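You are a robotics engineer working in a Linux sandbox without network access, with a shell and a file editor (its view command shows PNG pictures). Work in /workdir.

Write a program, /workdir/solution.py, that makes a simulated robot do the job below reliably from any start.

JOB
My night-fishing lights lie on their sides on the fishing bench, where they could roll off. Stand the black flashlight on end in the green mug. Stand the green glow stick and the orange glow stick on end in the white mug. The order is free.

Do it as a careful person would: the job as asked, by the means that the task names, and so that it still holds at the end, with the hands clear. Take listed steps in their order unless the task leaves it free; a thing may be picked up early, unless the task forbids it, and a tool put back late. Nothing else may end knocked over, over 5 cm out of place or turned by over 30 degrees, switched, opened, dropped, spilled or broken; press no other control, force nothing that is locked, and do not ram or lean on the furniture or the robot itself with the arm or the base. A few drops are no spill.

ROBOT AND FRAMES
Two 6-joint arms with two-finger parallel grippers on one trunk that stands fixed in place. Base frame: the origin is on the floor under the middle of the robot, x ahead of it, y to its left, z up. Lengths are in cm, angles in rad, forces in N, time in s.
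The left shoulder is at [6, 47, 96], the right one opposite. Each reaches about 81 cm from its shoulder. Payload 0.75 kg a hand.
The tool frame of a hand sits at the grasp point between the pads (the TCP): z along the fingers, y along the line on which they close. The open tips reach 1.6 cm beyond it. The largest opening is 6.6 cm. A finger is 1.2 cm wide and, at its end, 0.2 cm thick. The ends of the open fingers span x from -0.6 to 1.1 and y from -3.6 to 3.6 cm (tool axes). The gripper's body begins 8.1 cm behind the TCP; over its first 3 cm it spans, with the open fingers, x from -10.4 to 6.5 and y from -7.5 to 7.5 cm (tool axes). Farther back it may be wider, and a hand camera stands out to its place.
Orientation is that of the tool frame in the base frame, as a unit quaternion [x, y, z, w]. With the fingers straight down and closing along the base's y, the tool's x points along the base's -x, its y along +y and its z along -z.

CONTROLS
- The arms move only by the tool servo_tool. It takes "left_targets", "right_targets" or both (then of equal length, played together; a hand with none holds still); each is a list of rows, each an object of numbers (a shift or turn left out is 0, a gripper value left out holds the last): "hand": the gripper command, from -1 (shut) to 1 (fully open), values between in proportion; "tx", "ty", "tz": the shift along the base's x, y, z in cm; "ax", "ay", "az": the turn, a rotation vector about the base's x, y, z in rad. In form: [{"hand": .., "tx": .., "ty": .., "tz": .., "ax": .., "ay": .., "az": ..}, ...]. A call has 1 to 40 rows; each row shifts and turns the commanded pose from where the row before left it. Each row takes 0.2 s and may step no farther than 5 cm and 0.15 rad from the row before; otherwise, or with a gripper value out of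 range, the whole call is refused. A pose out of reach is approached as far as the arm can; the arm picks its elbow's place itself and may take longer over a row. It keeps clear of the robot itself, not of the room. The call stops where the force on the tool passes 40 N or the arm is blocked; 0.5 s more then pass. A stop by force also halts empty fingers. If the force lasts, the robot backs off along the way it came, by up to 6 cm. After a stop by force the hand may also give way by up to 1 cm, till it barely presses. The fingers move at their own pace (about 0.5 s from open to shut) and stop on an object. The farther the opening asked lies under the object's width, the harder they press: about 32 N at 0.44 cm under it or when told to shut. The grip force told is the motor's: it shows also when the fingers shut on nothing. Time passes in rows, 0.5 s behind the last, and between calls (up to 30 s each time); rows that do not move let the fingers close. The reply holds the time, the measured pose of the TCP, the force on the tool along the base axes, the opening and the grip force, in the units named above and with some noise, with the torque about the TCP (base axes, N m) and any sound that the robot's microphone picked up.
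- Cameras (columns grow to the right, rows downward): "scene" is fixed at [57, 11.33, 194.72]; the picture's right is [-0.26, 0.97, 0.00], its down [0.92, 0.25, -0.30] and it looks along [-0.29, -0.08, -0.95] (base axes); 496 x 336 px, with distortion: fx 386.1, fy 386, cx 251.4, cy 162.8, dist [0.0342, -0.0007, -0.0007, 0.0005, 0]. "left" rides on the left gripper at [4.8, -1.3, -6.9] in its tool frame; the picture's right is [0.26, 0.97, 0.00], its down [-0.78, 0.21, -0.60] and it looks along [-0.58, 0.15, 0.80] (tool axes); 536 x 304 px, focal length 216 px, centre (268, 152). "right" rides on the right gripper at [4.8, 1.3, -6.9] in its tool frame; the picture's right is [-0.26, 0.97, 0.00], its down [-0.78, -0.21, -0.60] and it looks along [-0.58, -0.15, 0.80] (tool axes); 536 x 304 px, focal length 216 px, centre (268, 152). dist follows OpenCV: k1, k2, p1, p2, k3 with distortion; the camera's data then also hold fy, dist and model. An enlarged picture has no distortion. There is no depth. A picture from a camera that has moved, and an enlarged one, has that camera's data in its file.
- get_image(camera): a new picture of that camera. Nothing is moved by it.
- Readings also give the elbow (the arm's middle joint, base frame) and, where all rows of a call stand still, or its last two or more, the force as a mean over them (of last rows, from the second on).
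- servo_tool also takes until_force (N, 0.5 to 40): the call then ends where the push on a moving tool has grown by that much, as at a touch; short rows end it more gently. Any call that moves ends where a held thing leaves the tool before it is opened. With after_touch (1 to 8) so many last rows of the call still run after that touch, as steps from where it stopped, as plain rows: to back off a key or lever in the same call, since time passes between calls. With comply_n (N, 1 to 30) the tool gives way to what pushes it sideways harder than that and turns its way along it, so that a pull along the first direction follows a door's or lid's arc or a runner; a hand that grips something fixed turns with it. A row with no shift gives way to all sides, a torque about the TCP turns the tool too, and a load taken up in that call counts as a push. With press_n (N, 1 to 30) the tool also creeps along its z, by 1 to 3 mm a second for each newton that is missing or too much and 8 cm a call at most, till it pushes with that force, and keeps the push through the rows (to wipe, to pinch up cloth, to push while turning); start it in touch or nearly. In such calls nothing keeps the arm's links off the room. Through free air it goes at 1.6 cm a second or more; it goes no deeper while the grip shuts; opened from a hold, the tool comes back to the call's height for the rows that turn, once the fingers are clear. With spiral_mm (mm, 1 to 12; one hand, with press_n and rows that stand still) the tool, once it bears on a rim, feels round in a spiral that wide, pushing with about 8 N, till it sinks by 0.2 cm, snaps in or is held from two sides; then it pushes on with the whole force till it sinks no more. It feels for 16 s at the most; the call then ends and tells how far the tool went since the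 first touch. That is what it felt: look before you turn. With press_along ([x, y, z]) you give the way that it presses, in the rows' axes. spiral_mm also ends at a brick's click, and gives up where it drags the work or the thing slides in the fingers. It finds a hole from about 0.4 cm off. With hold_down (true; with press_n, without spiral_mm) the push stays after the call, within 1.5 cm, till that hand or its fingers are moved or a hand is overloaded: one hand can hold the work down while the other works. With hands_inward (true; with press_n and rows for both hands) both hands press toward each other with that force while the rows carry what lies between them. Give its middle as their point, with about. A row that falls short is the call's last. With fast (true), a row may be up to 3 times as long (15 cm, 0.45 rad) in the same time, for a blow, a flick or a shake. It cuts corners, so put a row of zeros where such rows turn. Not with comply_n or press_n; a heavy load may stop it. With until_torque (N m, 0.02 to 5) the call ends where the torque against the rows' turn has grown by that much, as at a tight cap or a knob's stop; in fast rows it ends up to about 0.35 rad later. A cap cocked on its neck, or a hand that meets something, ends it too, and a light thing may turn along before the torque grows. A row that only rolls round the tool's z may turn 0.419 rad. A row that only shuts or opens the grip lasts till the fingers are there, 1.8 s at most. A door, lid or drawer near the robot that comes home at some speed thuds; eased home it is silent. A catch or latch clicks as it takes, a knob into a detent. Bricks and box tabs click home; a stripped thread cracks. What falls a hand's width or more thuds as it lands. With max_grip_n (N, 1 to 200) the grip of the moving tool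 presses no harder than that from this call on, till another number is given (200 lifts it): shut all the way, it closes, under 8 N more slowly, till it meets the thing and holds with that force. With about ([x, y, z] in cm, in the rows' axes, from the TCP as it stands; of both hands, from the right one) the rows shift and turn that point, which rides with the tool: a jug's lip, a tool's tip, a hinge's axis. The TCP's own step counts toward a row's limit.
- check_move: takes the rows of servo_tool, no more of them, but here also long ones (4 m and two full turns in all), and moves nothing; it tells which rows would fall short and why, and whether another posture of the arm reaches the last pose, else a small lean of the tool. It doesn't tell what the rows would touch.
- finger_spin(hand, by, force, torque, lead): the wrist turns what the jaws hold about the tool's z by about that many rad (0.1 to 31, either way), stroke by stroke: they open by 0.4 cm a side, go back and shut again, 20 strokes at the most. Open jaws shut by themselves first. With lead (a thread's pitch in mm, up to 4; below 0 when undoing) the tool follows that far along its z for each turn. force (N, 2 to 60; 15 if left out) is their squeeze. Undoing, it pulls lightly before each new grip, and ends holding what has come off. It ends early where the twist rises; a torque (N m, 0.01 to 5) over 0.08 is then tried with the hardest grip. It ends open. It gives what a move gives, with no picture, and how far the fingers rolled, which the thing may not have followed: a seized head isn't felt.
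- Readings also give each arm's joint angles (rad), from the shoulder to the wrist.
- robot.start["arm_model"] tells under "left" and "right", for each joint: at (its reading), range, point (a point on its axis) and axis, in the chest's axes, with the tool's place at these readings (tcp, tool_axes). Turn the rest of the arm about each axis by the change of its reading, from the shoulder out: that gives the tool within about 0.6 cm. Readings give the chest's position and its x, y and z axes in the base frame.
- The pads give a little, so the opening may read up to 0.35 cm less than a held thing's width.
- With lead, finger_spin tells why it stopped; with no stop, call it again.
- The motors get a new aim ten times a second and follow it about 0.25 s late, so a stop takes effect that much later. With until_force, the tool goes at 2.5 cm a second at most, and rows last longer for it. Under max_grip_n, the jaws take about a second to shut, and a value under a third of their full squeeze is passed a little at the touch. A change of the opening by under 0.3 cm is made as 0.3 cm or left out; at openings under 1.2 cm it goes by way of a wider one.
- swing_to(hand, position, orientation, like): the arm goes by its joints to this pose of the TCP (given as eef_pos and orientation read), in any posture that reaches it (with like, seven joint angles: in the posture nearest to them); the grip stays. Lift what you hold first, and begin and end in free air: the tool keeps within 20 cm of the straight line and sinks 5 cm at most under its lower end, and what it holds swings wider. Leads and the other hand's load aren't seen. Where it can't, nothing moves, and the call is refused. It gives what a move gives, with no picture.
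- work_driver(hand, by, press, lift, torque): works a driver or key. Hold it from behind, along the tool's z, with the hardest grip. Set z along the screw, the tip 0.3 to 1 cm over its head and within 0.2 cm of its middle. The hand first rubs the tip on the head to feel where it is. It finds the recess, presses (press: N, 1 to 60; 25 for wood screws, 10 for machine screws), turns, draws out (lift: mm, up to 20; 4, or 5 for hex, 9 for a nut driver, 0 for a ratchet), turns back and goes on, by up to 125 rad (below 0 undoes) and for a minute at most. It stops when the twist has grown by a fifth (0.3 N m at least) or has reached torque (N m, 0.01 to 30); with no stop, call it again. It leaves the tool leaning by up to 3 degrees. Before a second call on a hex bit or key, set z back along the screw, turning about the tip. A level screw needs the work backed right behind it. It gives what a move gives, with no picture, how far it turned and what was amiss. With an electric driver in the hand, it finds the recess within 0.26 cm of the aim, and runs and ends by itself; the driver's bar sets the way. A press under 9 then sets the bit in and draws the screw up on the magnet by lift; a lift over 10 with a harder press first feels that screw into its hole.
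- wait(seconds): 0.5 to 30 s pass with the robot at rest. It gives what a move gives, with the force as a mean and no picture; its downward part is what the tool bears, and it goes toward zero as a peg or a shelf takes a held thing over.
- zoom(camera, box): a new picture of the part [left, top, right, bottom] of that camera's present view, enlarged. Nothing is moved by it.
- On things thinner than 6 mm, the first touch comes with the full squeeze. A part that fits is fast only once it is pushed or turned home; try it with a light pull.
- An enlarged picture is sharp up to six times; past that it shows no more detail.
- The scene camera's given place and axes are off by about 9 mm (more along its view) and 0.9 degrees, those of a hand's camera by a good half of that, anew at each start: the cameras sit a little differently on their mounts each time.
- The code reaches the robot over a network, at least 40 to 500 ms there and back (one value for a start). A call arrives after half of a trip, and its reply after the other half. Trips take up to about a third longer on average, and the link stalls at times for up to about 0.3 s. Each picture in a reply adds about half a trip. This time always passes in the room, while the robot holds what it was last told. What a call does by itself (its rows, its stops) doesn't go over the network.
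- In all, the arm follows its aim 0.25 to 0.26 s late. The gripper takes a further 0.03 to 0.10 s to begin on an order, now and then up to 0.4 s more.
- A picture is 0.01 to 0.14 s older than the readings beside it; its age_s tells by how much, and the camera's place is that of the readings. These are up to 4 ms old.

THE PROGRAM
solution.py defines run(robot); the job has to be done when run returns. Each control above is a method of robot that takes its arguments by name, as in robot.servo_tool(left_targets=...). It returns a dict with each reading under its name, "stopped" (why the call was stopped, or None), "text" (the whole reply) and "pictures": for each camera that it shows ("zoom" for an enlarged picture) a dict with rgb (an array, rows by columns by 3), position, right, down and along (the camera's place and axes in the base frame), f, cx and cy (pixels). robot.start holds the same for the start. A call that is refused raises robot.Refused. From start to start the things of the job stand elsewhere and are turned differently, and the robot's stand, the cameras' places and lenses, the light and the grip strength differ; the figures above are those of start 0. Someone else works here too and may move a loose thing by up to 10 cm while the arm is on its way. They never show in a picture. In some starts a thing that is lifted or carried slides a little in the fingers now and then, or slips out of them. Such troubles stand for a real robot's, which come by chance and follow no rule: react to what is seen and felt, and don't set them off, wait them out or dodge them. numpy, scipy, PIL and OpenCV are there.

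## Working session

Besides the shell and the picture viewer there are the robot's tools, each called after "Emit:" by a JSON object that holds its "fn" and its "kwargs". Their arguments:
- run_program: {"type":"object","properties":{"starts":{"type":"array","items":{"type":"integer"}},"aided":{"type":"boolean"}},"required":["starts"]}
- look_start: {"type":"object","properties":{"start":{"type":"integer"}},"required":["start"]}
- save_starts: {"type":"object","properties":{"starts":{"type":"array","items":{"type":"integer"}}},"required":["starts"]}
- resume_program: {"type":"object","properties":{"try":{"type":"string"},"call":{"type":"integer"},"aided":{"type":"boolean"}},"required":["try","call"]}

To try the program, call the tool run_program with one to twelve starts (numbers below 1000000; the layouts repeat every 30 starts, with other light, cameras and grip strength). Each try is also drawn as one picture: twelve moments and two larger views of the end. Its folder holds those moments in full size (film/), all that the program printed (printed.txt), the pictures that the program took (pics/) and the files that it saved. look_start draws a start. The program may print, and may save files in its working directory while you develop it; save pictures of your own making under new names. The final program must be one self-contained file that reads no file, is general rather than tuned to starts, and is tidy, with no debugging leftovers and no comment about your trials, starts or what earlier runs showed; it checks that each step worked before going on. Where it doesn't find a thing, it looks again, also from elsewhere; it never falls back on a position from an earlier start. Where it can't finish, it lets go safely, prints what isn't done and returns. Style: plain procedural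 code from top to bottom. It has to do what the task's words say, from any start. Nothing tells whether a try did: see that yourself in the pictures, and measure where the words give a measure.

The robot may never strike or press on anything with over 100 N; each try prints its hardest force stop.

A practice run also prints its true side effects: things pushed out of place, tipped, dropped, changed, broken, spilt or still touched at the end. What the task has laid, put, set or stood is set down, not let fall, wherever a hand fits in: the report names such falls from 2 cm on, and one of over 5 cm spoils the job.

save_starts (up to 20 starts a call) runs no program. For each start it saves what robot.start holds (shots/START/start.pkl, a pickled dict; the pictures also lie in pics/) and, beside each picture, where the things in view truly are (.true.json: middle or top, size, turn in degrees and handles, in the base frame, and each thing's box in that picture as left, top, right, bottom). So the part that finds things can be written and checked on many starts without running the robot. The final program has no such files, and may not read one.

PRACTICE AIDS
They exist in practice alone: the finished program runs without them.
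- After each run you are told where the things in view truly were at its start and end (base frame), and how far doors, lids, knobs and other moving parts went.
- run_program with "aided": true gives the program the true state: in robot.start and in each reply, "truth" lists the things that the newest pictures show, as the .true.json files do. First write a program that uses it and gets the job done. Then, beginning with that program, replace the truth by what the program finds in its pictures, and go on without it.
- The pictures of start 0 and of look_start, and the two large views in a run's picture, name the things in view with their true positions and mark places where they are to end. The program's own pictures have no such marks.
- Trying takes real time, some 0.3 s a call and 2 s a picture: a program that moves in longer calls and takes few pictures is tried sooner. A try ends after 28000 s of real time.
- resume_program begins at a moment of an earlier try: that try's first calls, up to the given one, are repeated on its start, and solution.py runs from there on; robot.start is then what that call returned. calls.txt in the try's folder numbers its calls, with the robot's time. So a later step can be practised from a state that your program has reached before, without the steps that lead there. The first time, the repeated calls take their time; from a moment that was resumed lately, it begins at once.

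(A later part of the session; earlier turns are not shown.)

```bash
cd /workdir && cat src/c_plan.py
```

```text
# ---------------------------------------------------------------- arm model and planning

def spin(axis, angles):
    return turn(np.multiply.outer(angles, np.eye(3)[axis]))


def shoulder(hand):
    return np.array([6.0, -47.0 * SIDE[hand], 96.0])


def arm_pose(hand, joints):
    """Tool position, tool rotation and forearm direction for joint angles (one set or many)."""
    q = np.moveaxis(joints, -1, 0)
    base = spin(2, SIDE[hand] * q[0])
    forearm = base @ spin(1, q[1] + q[2])
    tool = forearm @ spin(2, SIDE[hand] * q[3]) @ spin(1, q[4]) @ spin(2, SIDE[hand] * q[5])
    elbow = shoulder(hand) + UPPER_ARM * (base @ spin(1, q[1] + UPPER_ARM_BEND))[..., 2]
    return elbow + FOREARM * forearm[..., 2] + HAND_LENGTH * tool[..., 2], tool, forearm[..., 2]


def joints_for(hand, poses):
    """Joint angles for tool poses; a pose out of reach gives the stretched arm."""
    position, tool = (np.array([pose[k] for pose in poses]) for k in (0, 1))
    x, y, z = (position - HAND_LENGTH * tool[..., 2] - shoulder(hand)).T
    cosine = (x * x + y * y + z * z - UPPER_ARM ** 2 - FOREARM ** 2) / (2 * UPPER_ARM * FOREARM)
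    elbow = np.arccos(np.clip(cosine, -1, 1))
    pitch = np.arctan2(np.hypot(x, y), z) - np.arctan2(FOREARM * np.sin(elbow), UPPER_ARM + FOREARM * np.cos(elbow))
    yaw = np.arctan2(y, x)
    wrist = (spin(2, yaw) @ spin(1, pitch + elbow)).transpose(0, 2, 1) @ tool
    return np.column_stack([
        SIDE[hand] * yaw, pitch - UPPER_ARM_BEND, elbow + UPPER_ARM_BEND,
        SIDE[hand] * np.arctan2(wrist[:, 1, 2], wrist[:, 0, 2]), np.arccos(np.clip(wrist[:, 2, 2], -1, 1)),
        SIDE[hand] * np.arctan2(wrist[:, 2, 1], -wrist[:, 2, 0])])


def park_pose(hand):
    return np.array([30.0, -47.0 * SIDE[hand], 116.0]), np.diag([-1.0, 1.0, -1.0])


def park_posture(hand):
    return joints_for(hand, [park_pose(hand)])[0]


def headroom(joints):
    """The least distance to a joint's limit over a run of postures; negative if the run breaks.

    The elbow is to stay farther from its stretched end than the other joints from theirs.
    """
    if len(joints) > 1 and abs(np.diff(joints, axis=0)).max() > 1.2:
        return -1.0
    return min(((joints - JOINT_LOW) * [1, 1, 0.45, 1, 1, 1]).min(), (JOINT_HIGH - joints).min())


def hand_balls(hand, opening):
    """Balls (x, y, z, radius) in the tool frame that cover the hand; the first four are the fingertips."""
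    finger = [(0.25, 0.3, 1.1, 0.55), (0.15, 0.6, -0.2, 0.85)]
    finger += [(x * side, y, z, r) for x, y, z, r in ((0.6, 1.0, -1.9, 1.1), (1.1, 1.4, -4.2, 1.5), (0.9, 1.5, -6.7, 1.6))
               for side in (-1, 1)]
    balls = [(x, side * (opening / 2 + y), z, r) for x, y, z, r in finger for side in (-1, 1)]
    balls += [(x, y, -9.5, 1.8) for x in (-1.9, 1.5) for y in np.linspace(-6.1, 6.1, 7)]
    balls += [(5.6, 1.5 * SIDE[hand], -8.4, 1.3), (-5, 0, -11.5, 2.2), (-9, -0.6, -12, 3), (-9, 0.6, -12, 3)]
    return np.array(balls + [(0, 0, z, 3.4) for z in (-13, -16.5, -20)])


def light_balls(name, pose):
    light = LIGHTS[name]
    centres = place(pose, np.outer(np.linspace(-1, 1, 9), UP) * (light["length"] - light["radius"]) / 2)
    return np.column_stack([centres, np.full(9, light["radius"])])


def box_gap(*excess):
    """Signed distance to a box, given how far a point lies beyond each pair of its sides."""
    excess = np.stack(np.broadcast_arrays(*excess))
    return np.linalg.norm(np.maximum(excess, 0), axis=0) + np.minimum(excess.max(0), 0)


def gap_to_things(world, points, skip=()):
    """Distance from points to the nearest thing on the bench; the world's slack is added for loose things."""
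    height, gap = points[..., 2], np.inf
    for name, pose in world["things"].items():
        if name in skip:
            continue
        x, y, z = np.moveaxis(place(inverse(pose), points), -1, 0)
        if name in MUGS:
            gap = np.minimum(gap, box_gap(np.hypot(x, y) - MUG_RADIUS, height - MUG_RIM))
            gap = np.minimum(gap, box_gap(abs(x - 5.5) - 2.2, abs(y) - 0.8, height - MUG_RIM + 0.5))
        else:
            light = LIGHTS[name]
            gap = np.minimum(gap, box_gap(np.hypot(x, y) - light["radius"], abs(z) - light["length"] / 2))
    return np.minimum(gap + world["slack"], gap_to_clutter(world["clutter"], points, 2 * world["slack"]))


def gap_to_clutter(clutter, points, slack):
    """Distance from points to the other things, which are known only by the wood that they hide."""
    def on_map(kind, height, of):
        eye = clutter["eye"]
        ground = eye + (of - eye) * (eye[2] - CLUTTER_PLANE) / (eye[2] - height)
        cells = (ground - clutter["origin"])[..., :2] / CLUTTER_CELL
        return map_coordinates(clutter[kind], np.moveaxis(cells, -1, 0), order=1, mode="nearest")

    height = points[..., 2]
    beside = np.minimum(on_map("tall", CLUTTER_PLANE, points), on_map("tall", BENCH + 10, points))
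    behind = 0.8 * on_map("tall", np.minimum(height, BENCH + 40)[..., None], points)
    tall = box_gap(np.maximum(beside, behind), height - BENCH - 27)
    return np.minimum(tall, box_gap(on_map("low", CLUTTER_PLANE, points) + slack, height - BENCH - 3))


def clearance(world, hand, joints, opening, held=None, skip=()):
    """For each posture, the least gap from the arm, and the (name, pose in the tool) it holds, to the room."""
    position, tool, forearm = arm_pose(hand, joints)
    balls = hand_balls(hand, opening)
    near_bench = np.arange(len(balls)) < 4
    if held:
        balls = np.vstack([balls, light_balls(*held)])
        near_bench = np.r_[near_bench, np.ones(9, bool)]
    centres = position[:, None] + balls[:, :3] @ tool.transpose(0, 2, 1)
    arm = (position - HAND_LENGTH * tool[..., 2])[:, None] - np.array([[5], [11], [17], [23]]) * forearm[:, None]
    centres, radii = np.concatenate([centres, arm], 1), np.r_[balls[:, 3], [3.3] * 4]
    over_bench = np.where(np.r_[near_bench, [False] * 4], np.inf, centres[..., 2] - BENCH)
    return (np.minimum(gap_to_things(world, centres, skip), over_bench) - radii).min(1)


def swing_shapes(hand, first, last, held, part):
    """Runs of postures from one to another: direct and arched ones first, then ones that bulge every way.

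    What is held is kept on a straight line where that can be done.
    """
    middle, hump = held[1][0] if held else np.zeros(3), abs(np.sin(np.pi * part)) ** 0.7
    for straight, arch, pace in itertools.product((True, False) if held else (False,), (0, 3, 6, 10, 15), (1, 2, 0.5)):
        share = np.hstack([np.tile(part, 3), np.tile(1 - (1 - part ** max(pace, 1)) ** max(1 / pace, 1), 3)])
        position, tool, _ = arm_pose(hand, first + (last - first) * share)
        line = position + tool @ middle
        line = line[0] + part * (line[-1] - line[0]) if straight else line
        yield joints_for(hand, list(zip(line - tool @ middle + arch * hump * UP, tool)))
    for bulge in sorted(np.random.default_rng(0).normal(0, 0.3, (200, 6)), key=np.linalg.norm):
        yield first + (last - first) * part + bulge * hump


def plan_swing(world, hand, first, last, opening, held=None):
    """A run of postures from one to another that keeps clear of the things and over the bench; or None."""
    skip = held[:1] if held else ()
    part = np.linspace(0, 1, int(abs(last - first).max() / 0.08) + 10)[:, None]
    ends = clearance(world, hand, np.array([first, last]), opening, held, skip)
    wanted = np.minimum(2.5, np.minimum(ends[0] + 8 * part[:, 0], ends[1] + 8 * (1 - part[:, 0])) - 0.5)
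    room = min(0.0, headroom(first[None]), headroom(last[None])) - 0.02
    for joints in swing_shapes(hand, first, last, held, part):
        position = arm_pose(hand, joints)[0]
        nearest, _, lowest = position.min(0) - position[[0, -1]].min(0)
        if (headroom(joints) > room and abs(np.diff(joints, axis=0)).max() < 0.3 and nearest > -5 and lowest > -2.5
                and (clearance(world, hand, joints, opening, held, skip) >= wanted).all()):
            return joints
    return None


def rating(room, gap):
    """How comfortable a move is, from its joint headroom and its gap to the things around."""
    return 8 * min(room, 0.25) + 1.5 * min(gap, 2.0) if room > 0.06 and gap > 0.8 else -np.inf


def plan_grips(world, name, pose, insets, slants):
    """The possible ways to take a lying light, the best first."""
    opening, plans = LIGHTS[name]["opening"] - world["slack"], []
    for hand, end, inset, slant, roll in itertools.product(SIDE, (0, np.pi), insets, slants, ROLLS):
        light = (pose[0], turn(end * UP) @ pose[1])
        grip = grip_pose(name, slant, inset, roll)
        tool = chain(light, grip)
        way_in = joints_for(hand, [station(tool, back) for back in (STATIONS[0], 10.5, 7, 4.5, 2, 0)])
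        if headroom(way_in) <= 0.06:
            continue
        gap = (clearance(world, hand, way_in, opening, skip=[name]) - [1.5, 0.8, 0.4, 0, 0, 0]).min()
        cost = 0.15 * list(slants).index(slant) + 0.3 * insets.index(inset) + 6 * roll ** 2
        cost += 0.4 * world["tried"].count((name, hand, slant))
        for draw_back in (0.0, 0.5, 1.0) if gap > 0.8 else ():
            lift = [raised(backed(tool, part * draw_back / tool[1][2, 2] * -1), part * (1 - draw_back))
                    for part in np.linspace(0, LIFT, 6)]
            way_out = joints_for(hand, lift)
            gap_out = clearance(world, hand, way_out, opening, (name, inverse(grip)), [name]).min()
            score = rating(min(headroom(way_in), headroom(way_out)), min(gap, gap_out + 0.5))
            if score > -np.inf:
                plans.append(dict(name=name, hand=hand, light=light, grip=grip, slant=slant, inset=inset,
                                  opening=opening, start=way_in[0], lift=lift[-1][0] - tool[0], lifted=way_out[-1],
                                  score=score - cost - 0.8 * draw_back))
    return sorted(plans, key=lambda plan: -plan["score"])


def stand_spot(world, name):
    """Where a light's foot goes, from the mug's middle, and the way down along it.

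    The sticks share their mug, so each goes to one side of it and leans a little outward.
    """
    mug = LIGHTS[name]["mug"]
    if name == "flashlight":
        return np.zeros(3), -UP
    sides = ring(1.0, 24)
    others = [light_balls(other, world["things"][other])[:, :3] - world["things"][mug][0]
              for other in world["standing"] if LIGHTS[other]["mug"] == mug]
    side = sides[0]
    if others:
        gaps = apart(1.7 * sides[:, None], np.vstack(others))
        side = sides[np.argmax(gaps.min(1) + 0.2 * gaps.mean(1))]
    return 1.5 * side, -unit(UP + 0.06 * side)


def plan_stands(world, hand, held, posture):
    """The postures from which a held light can be lowered into its mug, the best first."""
    name, in_hand = held
    mug, width, plans = LIGHTS[name]["mug"], 2 * LIGHTS[name]["radius"] + 1, []
    offset, down = stand_spot(world, name)
    foot = world["things"][mug][0] + offset - UP * (MUG_RIM - MUG_FLOOR)
    for heading, hover in itertools.product(np.arange(-2.6, 2.61, 0.13), (12.0, 17.0)):
        tool = chain(upright(foot, down, name, heading), inverse(in_hand))
        way_in = joints_for(hand, [raised(tool, height) for height in (hover, 8, 4, 0)] + [backed(tool, 5)])
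        if headroom(way_in) > 0.06:
            gap = clearance(world, hand, way_in, width, skip=[name, mug]).min() + 0.3
            score = rating(headroom(way_in) - 0.04, gap) - 0.05 * hover - 0.25 * abs(way_in[0] - posture).max()
            if score > -np.inf and clearance(world, hand, way_in[:1], width, held, [name])[0] > 1.8:
                plans.append((score, way_in[0]))
    return [joints for _, joints in sorted(plans, key=lambda plan: -plan[0])]


def plan_direct(world, name):
    """The best way to take a lying light from where it is straight to its mug, or None."""
    light, failed = LIGHTS[name], []
    for grip in plan_grips(world, name, world["things"][name], light["insets"], light["slants"]):
        hand, held = grip["hand"], (name, inverse(grip["grip"]))
        kind = hand, grip["slant"], grip["light"][1][0, 2] > 0
        if failed.count(kind) >= 2:
            continue
        stands = plan_stands(world, hand, held, grip["lifted"])[:3]
        if (any(plan_swing(world, hand, grip["lifted"], goal, 2 * light["radius"], held) is not None for goal in stands)
                and plan_swing(world, hand, park_posture(hand), grip["start"], grip["opening"]) is not None):
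            return dict(grip, direct=True)
        failed.append(kind)
    return None


def plan_lays(world, hand, held, origin):
    """Tool poses, one after another, that lay a held light on a free spot from which it can go to its mug."""
    name, (position, rotation) = held
    light, edge = LIGHTS[name], world["clutter"]["edge"]
    across = unit(np.cross([0, 1, 0], rotation[:, 2]))
    squared = np.column_stack([across, np.cross(rotation[:, 2], across), rotation[:, 2]])
    grips = ((taker, grip_pose(name, slant, light["insets"][0])) for slant in light["slants"] for taker in SIDE)
    grips = list(itertools.islice(((taker, grip) for taker, grip in grips
                                   if plan_stands(world, taker, (name, inverse(grip)), park_posture(taker))), 3))

    def is_free(hand, tool):
        way = [station(tool, STATIONS[0]), backed(tool, 6), tool, raised(tool, 6), raised(tool, LIFT)]
        way = joints_for(hand, way)
        return headroom(way) > 0.15 and clearance(world, hand, way, light["opening"], skip=[name]).min() > 1.3

    spots = [lying([x, y, BENCH + light["rest"]], heading) for x in np.arange(edge + 4, 60, 2.5)
             for y in np.arange(-42, 42, 3) for heading in np.arange(-2.4, 2.41, 0.4)]
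    axes = np.array([light_balls(name, spot)[:, :3] for spot in spots])
    free = np.minimum(gap_to_things(world, axes, [name]) - light["radius"], axes[..., 0] - edge).min(1)
    order = np.argsort(0.04 * np.linalg.norm(axes[:, 4] - origin, axis=1) - np.minimum(free, 5))
    for roll, index in itertools.product((0.0, -0.35, 0.35), order[free[order] > 2] if grips else ()):
        tool = chain(spots[index], inverse((position, squared @ turn(roll * UP))))
        ends = spots[index], (spots[index][0], turn(np.pi * UP) @ spots[index][1])
        if is_free(hand, tool) and any(is_free(taker, chain(end, grip)) for taker, grip in grips for end in ends):
            yield tool


def plan_relay(world, name):
    """A way to take a light that can't go straight to its mug, so as to lay it somewhere better; or None."""
    pose, failed = world["things"][name], []
    insets = tuple(LIGHTS[name]["length"] * share for share in (0.5, 0.35, 0.2, 0.11))
    for grip in plan_grips(world, name, pose, insets, np.radians([90, 75, 105, 60, 120, 48])):
        hand, held = grip["hand"], (name, inverse(grip["grip"]))
        if (hand, grip["slant"]) in failed:
            continue
        if (plan_swing(world, hand, park_posture(hand), grip["start"], grip["opening"]) is not None
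                and next(plan_lays(dict(world, slack=0.0), hand, held, pose[0]), None) is not None):
            return dict(grip, direct=False)
        failed.append((hand, grip["slant"]))
    return None


def plan_next(world):
    """The plan for the light that is easiest to take now, or None; at a pinch it may brush loose things."""
    names = [name for name, light in LIGHTS.items()
             if name in world["things"] and light["mug"] in world["things"] and name not in world["standing"]]
    for slack, planner in itertools.product((0.0, 0.7, 1.4), (plan_direct, plan_relay)):
        plans = [plan for plan in (planner(dict(world, slack=slack), name) for name in names) if plan]
        if plans:
            return max(plans, key=lambda plan: plan["score"])
    return None
```

```bash
cd /workdir && cat src/b_vision.py && cat dev/wrap.py dev/build.sh dev/sum.sh dev/ed.py
```

```text
# ---------------------------------------------------------------- pictures

def ramp(value, low, high):
    return np.clip((value - low) / (high - low), 0, 1)


def camera_pose(picture):
    axes = np.column_stack([picture["right"], picture["down"], picture["along"]])
    return np.array(picture["position"], float), Rotation.from_matrix(axes).as_matrix()


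def make_view(picture):
    """A picture's camera data and its colour cues, each taken relative to the bench's wood."""
    rgb = cv2.GaussianBlur(picture["rgb"].astype(np.float32), (0, 0), 0.6)
    greenish = np.log((rgb[..., 1] + 10) / (rgb[..., 0] + 10))
    clipped = rgb[..., :2].max(2) > 248
    # Where wood is overexposed, its red and green are restored from its blue.
    burnt = ramp(rgb[..., :1], 246, 252) * ramp(rgb[..., 2:], 238, 222)
    rgb += burnt * np.maximum(rgb[..., 2:] * np.float32([1.6, 1.38, 1]) - rgb, 0)
    logs = np.log(rgb + 10)
    r, g, b = logs.transpose(2, 0, 1)
    wood = (r - b > 0.3) & (r - b < 0.7) & (g < r) & (g > r - 0.3) & (r > 4.8)
    wood_colour = np.median(logs[wood], 0) if wood.sum() > 500 else np.log([200, 170, 122])
    r, g, b = (logs - wood_colour.astype(np.float32)).transpose(2, 0, 1)
    bright, warm, cool = (r + g + b) / 3, r - b, (g + b) / 2 - r
    peak = np.maximum(r, g)
    vivid = ramp(np.where(clipped, np.maximum(peak, 0.1), peak) - b, 0.15, 0.8)
    stick = vivid * ramp(peak, -0.75, -0.45) * ramp(warm, -0.15, 0)
    # Seen along its length a stick looks pale, and only its hue tells it from wood, mug and fingers.
    lime = ramp(g - r + 0.5 * (g - b), 0.04, 0.4) * ramp(g - r, 0.05, 0.2)
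    lime *= 1 - ramp(g - r, 0.35, 0.5) * ramp(warm, 0.1, -0.05)
    cues = {
        "flashlight": ramp(-bright, 0.25, 1.2) * ramp(g - r, 0.45, 0.3) * ramp(warm, 0.3, 0.1),
        "stick": stick,
        "green stick": np.maximum(lime, stick * clipped * ramp(greenish, -0.08, -0.02)),
        "orange stick": np.maximum(ramp(r - g, 0.03, 0.25), stick * clipped * ramp(greenish, -0.03, -0.1)),
        "green": ramp(g - r, 0.25, 0.45) * ramp(warm, 0.25, 0.1),
        "grey": ramp(warm, -0.12, -0.25) * ramp(g - r, 0.4, 0.28),
        "wood": ramp(cool, 0.16, 0.08) * ramp(warm, 0.4, 0.28) * ramp(g - r, 0.16, 0.08) * ramp(bright, -0.9, -0.7),
        "cool": ramp(cool, 0.0, 0.28),
        "shade": -bright,
        "rough": ramp(cv2.morphologyEx(bright, cv2.MORPH_GRADIENT, np.ones((3, 3), np.uint8)), 0.15, 0.4),
    }
    return dict(picture, cues=cues, hidden=np.zeros(wood.shape, np.uint8), pose=camera_pose(picture))


def project(view, points):
    """Columns and rows at which points of the base frame show."""
    local = place(inverse(view["pose"]), points)
    depth = np.maximum(local[..., 2], 0.3)
    x, y = local[..., 0] / depth, local[..., 1] / depth
    if "dist" in view:
        k1, k2, p1, p2, k3 = view["dist"]
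        rr = np.minimum(x * x + y * y, 2.0)
        scale = 1 + rr * (k1 + rr * (k2 + rr * k3))
        x, y = (x * scale + 2 * p1 * x * y + p2 * (rr + 2 * x * x),
                y * scale + 2 * p2 * x * y + p1 * (rr + 2 * y * y))
    return np.stack([view["cx"] - 0.5 + view["f"] * x, view["cy"] - 0.5 + view.get("fy", view["f"]) * y], -1)


def sample(image, pixels, outside=0.0):
    return map_coordinates(image, [pixels[..., 1], pixels[..., 0]], order=1, cval=outside, output=np.float32)


def hide(view, points, margin=3):
    """Mark the part of the view that a convex body covers."""
    hull = cv2.convexHull(np.clip(project(view, points), -1e4, 1e4).round().astype(np.int32))
    cv2.fillConvexPoly(view["hidden"], hull, 1)
    cv2.polylines(view["hidden"], [hull], True, 1, 2 * margin + 1)


def silhouette(view, pose, corners, cue, count=100):
    """Points spread over a convex body's outline, with their outward directions in the picture."""
    pixels = project(view, place(pose, corners))
    order = cv2.convexHull(pixels.astype(np.float32), returnPoints=False).ravel()
    edges = pixels[np.roll(order, -1)] - pixels[order]
    ends = np.r_[0, np.cumsum(np.linalg.norm(edges, axis=1))]
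    spots = np.interp((np.arange(count) + 0.5) / count * ends[-1], ends, np.arange(len(ends)))
    edge, part = spots.astype(int), (spots % 1)[:, None]
    first, second = corners[order[edge]], corners[np.roll(order, -1)[edge]]
    depths = [np.maximum(place(chain(inverse(view["pose"]), pose), c)[:, 2:], 0.3) for c in (first, second)]
    part = part * depths[0] / (part * depths[0] + (1 - part) * depths[1])
    outward = unit(edges[edge][:, ::-1] * [1, -1])
    return first + part * (second - first), outward, cue


def find_edges(view, pose, outline, reach):
    """Search across an outline for the steepest fall of its cue; gives offsets and weights."""
    points, outward, cue = outline
    steps = np.arange(-reach - 1.5, reach + 1.6, 0.5)
    pixels = project(view, place(pose, points))[:, None] + steps[:, None] * outward[:, None]
    profile = sample(view["cues"][cue], pixels)
    covered = sample(view["hidden"], pixels, 1.0) > 0
    fall = np.where(covered[:, :-4] | covered[:, 4:], 0, profile[:, :-4] - profile[:, 4:])
    steps = steps[2:-2]
    best = 1 + np.argmax((fall * (1 - 0.3 * (steps / reach) ** 2))[:, 1:-1], 1)
    before, peak, after = (fall[np.arange(len(best)), best + k] for k in (-1, 0, 1))
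    shift = np.clip(0.5 * (before - after) / np.minimum(before - 2 * peak + after, -1e-6), -1, 1)
    return steps[best] + 0.5 * shift, ramp(peak, 0.08, 0.3), ~covered[:, covered.shape[1] // 2]


def fit_pose(view, outlines, pose, shift_sd, turn_sd, reach):
    """Move a pose until its outlines lie on the picture's edges.

    shift_sd (base axes) and turn_sd (body axes) say how far it may be from the given pose.
    Gives the pose and the number of outline points on an edge, over all and over the unhidden ones.
    """
    def moved(x):
        return pose[0] + x[:3], pose[1] @ turn(x[3:])

    stiffness = 1 / np.r_[np.ones(3) * shift_sd, np.ones(3) * turn_sd]
    x = np.zeros(6)
    for span in np.maximum(2.5, reach * 0.7 ** np.arange(9)):
        parts = outlines(moved(x))
        found = [find_edges(view, moved(x), part, span) for part in parts]
        points, outward = (np.vstack([part[k] for part in parts]) for k in (0, 1))
        offset, strength, visible = (np.concatenate([part[k] for part in found]) for k in range(3))

        def across(x):
            return np.sum(project(view, place(moved(x), points)) * outward, 1)

        goal = across(x) + offset
        for tolerance in (span, span / 2.5, span / 5, span / 5):
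            miss = goal - across(x)
            slope = np.column_stack([(across(x + 1e-4 * e) - across(x)) / 1e-4 for e in np.eye(6)])
            weight = strength / (1 + (miss / tolerance) ** 2) / span ** 2
            x = x + np.linalg.solve(slope.T @ (weight[:, None] * slope) + np.diag(stiffness ** 2),
                                    slope.T @ (weight * miss) - stiffness ** 2 * x)
    on_edge = np.sum((strength > 0.3) & (abs(goal - across(x)) < 1.2))
    return moved(x), on_edge / len(points), on_edge / max(visible.sum(), 1)


def light_outline(view, pose, corners, cue):
    """A light's outline, with enough points on each end to tell where it is."""
    points, outward, _ = silhouette(view, pose, corners, cue, 600)
    part = np.round(points[:, 2] / corners[:, 2].max() * 0.5001)
    groups = [group for group in (np.flatnonzero(part == end) for end in (-1, 0, 1)) if len(group)]
    counts = [max(18, len(group) // 8) for group in groups]
    chosen = np.concatenate([group[np.arange(count) * len(group) // count] for group, count in zip(groups, counts)])
    return points[chosen], outward[chosen], cue


def light_colour(view, name, cue, pose, grown):
    """The mean of a cue along a line that runs outside a light's outline, or inside it."""
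    pixels = project(view, place(pose, light_outline(view, pose, light_corners(name, grown), cue)[0]))
    seen = sample(view["hidden"], pixels, 1.0) == 0
    return np.sum(sample(view["cues"][cue], pixels) * seen) / (seen.sum() + 4)


def light_contrast(view, name, cue, pose):
    return light_colour(view, name, cue, pose, -0.3) - light_colour(view, name, cue, pose, 0.6)


def fit_light(view, name, cue, guesses, shift_sd, tilt_sd, reach):
    """Fit a light's prism from the likeliest of some poses, turned both to a face and to an edge."""
    corners = light_corners(name)
    guesses = sorted(guesses, key=lambda pose: -light_contrast(view, name, cue, pose))
    fits = [fit_pose(view, lambda at: [light_outline(view, at, corners, cue)], (pose[0], pose[1] @ turn(roll * UP)),
                     shift_sd, np.r_[np.ones(2) * tilt_sd, 0.15], reach)
            for pose in guesses[:2] for roll in (0, np.pi / LIGHTS[name]["sides"])]
    return max(fits, key=lambda fit: fit[1])


def nearby(pose, reach, angle):
    """Poses of a lying light all round a given one."""
    steps = np.linspace(-reach, reach, 7)
    return [(place(pose, [0, across, along]), turn(swivel * UP) @ pose[1])
            for across in steps for along in 1.5 * steps for swivel in (-angle, 0, angle)]


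def fit_mug(view, pose, shift_sd, tilt_sd, reach):
    """Fit a mug by its outline and the edge of its floor; its frame is at the middle of the rim."""
    floor = ring(MUG_BORE) - UP * (MUG_RIM - MUG_FLOOR)

    def outlines(at):
        points, outward, cue = silhouette(view, at, floor, "shade", 50)
        eye = place(inverse(at), view["pose"][0])
        at_rim = points + (eye - points) * (points[:, 2:] / (points[:, 2:] - eye[2]))
        seen = np.linalg.norm(at_rim, axis=1) < MUG_BORE - 0.3
        return [silhouette(view, at, mug_corners(), "cool"), (points[seen], outward[seen], cue)]

    return fit_pose(view, outlines, pose, shift_sd, [tilt_sd, tilt_sd, 1e-3], reach)


def fit_mug_below(view, mug, reach):
    """Fit a mug that shows only in part, past the dark fingers, from the likeliest places within reach."""
    dark = cv2.dilate((view["cues"]["flashlight"] > 0.9).astype(np.uint8), np.ones((7, 7), np.uint8))
    view = dict(view, hidden=view["hidden"] | dark)
    points, outward, _ = silhouette(view, mug, mug_corners(), "cool")
    off_handle = (points[:, 0] < 0) | (abs(points[:, 1]) > 1.2)
    steps = np.arange(-reach, reach, 0.15)
    shifts = np.array([shift for shift in itertools.product(steps, steps, [0]) if np.linalg.norm(shift) < reach])
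    outline, bore, lip = (project(view, place(mug, line) + shifts[:, None])
                          for line in (points[off_handle], ring(MUG_BORE - 0.4, 100), ring(MUG_BORE + 0.2, 100)))
    pairs = [("cool", outline - span * outward[off_handle], outline + span * outward[off_handle]) for span in (2, 5)]
    score, fits = -0.5 * np.linalg.norm(shifts, axis=1), []
    for cue, inner, outer in pairs + [("shade", bore, lip)]:
        seen = sample(view["hidden"], inner, 1.0) + sample(view["hidden"], outer, 1.0) == 0
        contrast = sample(view["cues"][cue], inner) - sample(view["cues"][cue], outer)
        score += np.sum((np.clip(contrast, -0.3, 0.5) - 0.1) * seen, 1)

    def outlines(at):
        return [silhouette(view, at, mug_corners(), "cool"), silhouette(view, at, ring(MUG_BORE), "shade", 50)]

    for _ in range(3):
        best = shifts[np.argmax(score)]
        score[np.linalg.norm(shifts - best, axis=1) < 0.5] = -np.inf
        fits.append(fit_pose(view, outlines, (mug[0] + best, np.eye(3)), [0.5, 0.5, 0.3], [0.035, 0.035, 1e-3], 5))
    return max(fits, key=lambda fit: fit[1])


def overhead(view, cue, height, area, cell):
    """A cue mapped onto a level plane, with the mask of what the camera sees of that plane."""
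    x, y = np.meshgrid(np.arange(area[0], area[1], cell), np.arange(area[2], area[3], cell), indexing="ij")
    points = np.dstack([x, y, np.full(x.shape, height)])
    pixels = project(view, points)
    seen = (sample(view["hidden"], pixels, 1.0) == 0).astype(np.float32)
    return sample(view["cues"][cue], pixels) * seen, seen, points


def around(point, reach):
    return point[0] - reach, point[0] + reach, point[1] - reach, point[1] + reach


def mean_under(image, shape):
    return cv2.filter2D(image, -1, shape.astype(np.float32) / shape.sum(), borderType=cv2.BORDER_CONSTANT)


def spot_lights(view, name, edge, count, cell=0.25):
    """The likeliest poses of a light of this kind lying on the bench: its colour in the midst of wood."""
    light = LIGHTS[name]
    colour, seen, points = overhead(view, light["cue"], BENCH + light["rest"], (edge + 0.5, *BENCH_AREA[1:]), cell)
    wood = overhead(view, "wood", BENCH + light["rest"], (edge + 0.5, *BENCH_AREA[1:]), cell)[0]
    grid = np.mgrid[-38:39, -38:39] * cell
    headings, scores = np.arange(0, np.pi, np.pi / 36), []
    for heading in headings:
        along = abs(grid[0] * np.cos(heading) + grid[1] * np.sin(heading)) - light["length"] / 2
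        across = abs(grid[1] * np.cos(heading) - grid[0] * np.sin(heading)) - light["radius"]
        gap = np.maximum(along, across)
        body, border = gap < -0.15, (gap > 0.7) & (gap < 2.0)
        contrast = mean_under(colour, body) - mean_under(colour, border)
        scores.append(contrast * ramp(mean_under(wood, border) / (mean_under(seen, border) + 0.02), 0.45, 0.7))
    score, best, poses = np.max(scores, 0), np.argmax(scores, 0), []
    while len(poses) < count and score.max() > 0.2:
        at = np.unravel_index(np.argmax(score), score.shape)
        poses.append(lying(points[at], headings[best[at]]))
        x, y, z = np.moveaxis(abs(place(inverse(poses[-1]), points)), -1, 0)
        score[(y < light["radius"] + 1.0) & (z < light["length"])] = 0
    return poses


def spot_mugs(view, area, count, cell=0.2):
    """The likeliest places of mug rims within an area: a bright lip round grey, in the midst of wood."""
    grey, seen, points = overhead(view, "grey", MUG_RIM, area, cell)
    wood, green, stick, shade = (overhead(view, cue, MUG_RIM, area, cell)[0] for cue in ("wood", "green", "stick", "shade"))
    radius, shade = np.hypot(*np.mgrid[-27:28, -27:28]) * cell, np.minimum(shade, 0.5)

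    def band(image, inner, outer):
        shape = (radius >= inner) & (radius < outer)
        return mean_under(image, shape) / np.maximum(mean_under(seen * (1 - stick), shape), 0.45)

    lip = band(shade, 2.6, 3.3) - band(shade, MUG_BORE, MUG_RADIUS - 0.1)
    score = band(grey, 2.2, 3.5) * ramp(band(wood + green, 4.1, 5.0), 0.1, 0.9) * (0.5 + ramp(lip, -0.2, 0.4) / 2)
    spots = []
    while len(spots) < count and score.max() > 0.15:
        centre = points[np.unravel_index(np.argmax(score), score.shape)]
        spots.append(((centre, np.eye(3)), score.max()))
        score[np.linalg.norm(points - centre, axis=2) < 2 * MUG_BORE] = 0
    return spots


def bench_edge(view):
    """The x of the bench's front edge."""
    wood, seen, points = overhead(view, "wood", BENCH, BENCH_AREA, CLUTTER_CELL)
    share = wood.sum(1) / (seen.sum(1) + 1)
    return points[np.argmax(share > 0.6 * share.max()), 0, 0]


def map_clutter(view, things):
    """Distance maps to whatever else covers the bench, split into big (tall) and small (low) things."""
    known = dict(view, hidden=view["hidden"].copy())
    for name, pose in things.items():
        if name in MUGS:
            hide(known, place(pose, mug_corners(1.3)))
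            hide(known, place(pose, list(itertools.product((3, 8.5), (-1.5, 1.5), (0, -8)))))
        else:
            hide(known, place(pose, light_corners(name)), margin=5)
    wood, seen, points = overhead(view, "wood", CLUTTER_PLANE, BENCH_AREA, CLUTTER_CELL)
    rough, uncovered, _ = overhead(known, "rough", CLUTTER_PLANE, BENCH_AREA, CLUTTER_CELL)
    x, edge = points[..., 0], bench_edge(view)
    unknown = (seen > 0) & (uncovered > 0) & (x > edge + 3)
    other, rough = (((wood < 0.5) & unknown).astype(np.uint8), ((rough > 0.3) & unknown).astype(np.uint8))

    def disc(radius):
        return cv2.getStructuringElement(cv2.MORPH_ELLIPSE, (int(radius / CLUTTER_CELL) * 2 + 1,) * 2)

    other = cv2.morphologyEx(other, cv2.MORPH_OPEN, disc(0.5))
    big = cv2.morphologyEx(cv2.morphologyEx(other, cv2.MORPH_CLOSE, disc(0.5)), cv2.MORPH_OPEN, disc(2.5))
    tall = (cv2.dilate(big, disc(5)) * other > 0) | ((seen == 0) & (x > edge + 27))
    rough = cv2.morphologyEx(cv2.morphologyEx(rough, cv2.MORPH_CLOSE, disc(1.0)), cv2.MORPH_OPEN, disc(1.0))
    low = (rough > 0) | ((seen == 0) & (x > edge))

    def distance(mask):
        return CLUTTER_CELL * cv2.distanceTransform((~mask).astype(np.uint8), cv2.DIST_L2, 5)

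    return dict(eye=view["pose"][0], origin=points[0, 0], edge=edge, tall=distance(tall), low=distance(low))


# ======== dev logger
import pickle, time as _time, sys as _sys
np.set_printoptions(precision=2, suppress=True, linewidth=200)
_run, _LOG, _FITS, _OUT = run, [], [], open("dev.txt", "w")
def _p(*a): print(*a, file=_OUT, flush=True)
def print(*a, **k):
    import builtins
    builtins.print(*a, **k)
    if "file" not in k: builtins.print("!!", *a, file=_OUT, flush=True)
class _R:
    def __init__(s, robot): s.r, s.start, s.Refused = robot, robot.start, robot.Refused
    def __getattr__(s, name):
        def call(**k):
            out = getattr(s.r, name)(**k); _LOG.append((name, k, out))
            if out.get("stopped"): print("   STOPPED", len(_LOG) - 1, out["stopped"])
            return out
        return call
def _watch(name, show):
    f = globals()[name]
    def g(*a, **k):
        r = f(*a, **k); s = show(r, *a, **k)
        if s: _p(f"[{len(_LOG)-1}] {name}:", s)
        return r
    globals()[name] = g
def _idx(view):
    return [i for i, l in enumerate(_LOG) if any(p["rgb"] is view["rgb"] for p in l[2].get("pictures", {}).values())][-1]
def _fit(r, view, corners, tag):
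    _FITS.append((_idx(view), tag, project(view, place(r[0], corners)), r[1:], np.packbits(view["hidden"])))
    return None if view["f"] > 300 else f"{tag} {r[0][0]} z{r[0][1][:,2]} q {np.array(r[1:])}"
_watch("fit_light", lambda r, view, name, *a, **k: _fit(r, view, light_corners(name), name))
_watch("fit_mug", lambda r, view, *a, **k: _fit(r, view, np.vstack([ring(MUG_RADIUS), ring(MUG_RADIUS) - 9.5 * UP]), "mug"))
_watch("fit_mug_below", lambda r, view, *a, **k: _fit(r, view, mug_corners(), "mug"))
_watch("survey", lambda r, robot, w: str({n: p[0] for n, p in w["things"].items()}).replace("array", "") + str(w["standing"]))
_watch("calibrate_scene", lambda r, robot, w, arms: f"{r} {w['scene_shift']} {[round(a['mount_fit'],2) for a in arms.values()]}")
_watch("lower_into_mug", lambda r, *a: str(r))
_watch("locate_mug", lambda r, arm, *a: f"{r} twist {np.degrees(turn_vector(arm['twist']))}")
_watch("plan_next", lambda p, w: p and f"{p['name']} {p['hand']} direct {p['direct']} slant {np.degrees(p['slant']):.0f} inset {p['inset']} y {p['grip'][1][:,1]} score {p['score']:.1f}")
_watch("go_to", lambda r, robot, arm, pose, *a, **k: f"{r} {pose[0]} err {arm['read'][0]-pose[0]} {np.degrees(np.linalg.norm(turn_vector(tool_pose(arm)[1]@pose[1].T))):.1f} misses {[round(float(np.linalg.norm(l[2][arm['hand']+'_eef_pos']-pose[0])),2) for l in itertools.takewhile(lambda l: l[0]=='servo_tool', _LOG[::-1][:4])][::-1]}")
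_watch("swing", lambda r, robot, w, arm, *a: f"{r} {arm['read'][0]} q {posture(arm)}")
_watch("set_fingers", lambda r, robot, arm, o: f"{o:.1f} -> {arm['width']} at {arm['read'][0]} F {_LOG[-2][2].get(arm['hand']+'_contact_force')} play {1000*arm['play']}")
_watch("see_held", lambda r, robot, arm, *a: f"{r[1]} tip in light {place(inverse(arm['held'][1]), TIP)} slant {np.degrees(np.arccos(arm['held'][1][1][2,2])):.0f}")
_watch("touch_down", lambda r, robot, arm, pose, *a: f"z-nominal {[round(l[2][arm['hand']+'_eef_pos'][2]-float(pose[0][2]),2) for l in _LOG[-10:] if l[0]=='servo_tool']} Fz {[l[2][arm['hand']+'_contact_force'][2] for l in _LOG[-4:] if l[0]=='servo_tool']}")
_watch("note_if_standing", lambda r, *a: str(r))
def run(robot):
    _LOG.append(("start", {}, robot.start)); t = _time.time()
    try: _run(_R(robot))
    finally:
        pickle.dump(_LOG, open("log.pkl", "wb")); pickle.dump(_FITS, open("fits.pkl", "wb")); _p("real time", round(_time.time() - t), "cpu", round(_time.process_time()))
_mug_below = mug_below
def mug_below(robot, world, arm, view, reach):
    n = len(_LOG); r = _mug_below(robot, world, arm, view, reach)
    if len(_LOG) == n and arm["held"][0] != "flashlight" and reach > 2: view_from_above(robot, world, arm)
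    return r
import copy as _copy
_STATES = []
def _keep(name, grab):
    f = globals()[name]
    def g(*a, **k):
        arm, extra = grab(*a, **k)
        _STATES.append(dict(fn=name, i=len(_LOG), arm=_copy.deepcopy({x: y for x, y in arm.items() if x != "view"}), **_copy.deepcopy(extra)))
        return f(*a, **k)
    globals()[name] = g
_keep("see_held", lambda robot, arm, *a: (arm, {}))
_keep("note_if_standing", lambda arm, view, w, name: (arm, dict(things=w["things"], standing=w["standing"], name=name)))
_keep("locate_mug", lambda arm, view, w, name, reach: (arm, dict(things=w["things"], standing=w["standing"], name=name, reach=reach)))
_keep("release_pose", lambda w, arm: (arm, dict(things=w["things"], standing=w["standing"])))
_keep("plan_next", lambda w: ({}, dict(world=w)))
_keep("see_lying", lambda robot, arm, plan, light, reach: (arm, dict(plan=plan, light=light, reach=reach)))
_keep("view_from_above", lambda robot, w, arm: (arm, dict(things=w["things"], shift=w["scene_shift"])))
_run2 = run
def run(robot):
    try: _run2(robot)
    finally: pickle.dump(_STATES, open("states.pkl", "wb"))
cd /workdir; if [ "$1" = dev ]; then cat src/*.py dev/wrap.py > solution.py; else cat src/*.py > solution.py; fi; python -m pyflakes solution.py 2>/dev/null; python -m py_compile solution.py
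# sum.sh RUN: short story of each start
for d in /workdir/runs/$1_start*; do echo "== $(basename $d)"; grep -E "plan_next|!!|real time|Error" $d/dev.txt | grep -v "stands in" | sed -e 's/plan_next: //' -e 's/; the commanded pose.*//' | cut -c1-110; done
def sub(path,*pairs):
    s=open(path).read()
    for a,b in pairs:
        assert a in s,(path,a)
        s=s.replace(a,b)
    open(path,'w').write(s)
def between(path,a,b,new):
    s=open(path).read(); i=s.index(a); j=s.index(b,i) if b else len(s)
    open(path,'w').write(s[:i]+new+s[j:])
A,B,C,D,E,F=['/workdir/src/'+n+'.py' for n in ('a_head','b_vision','c_plan','d_motion','e_survey','f_job')]
```

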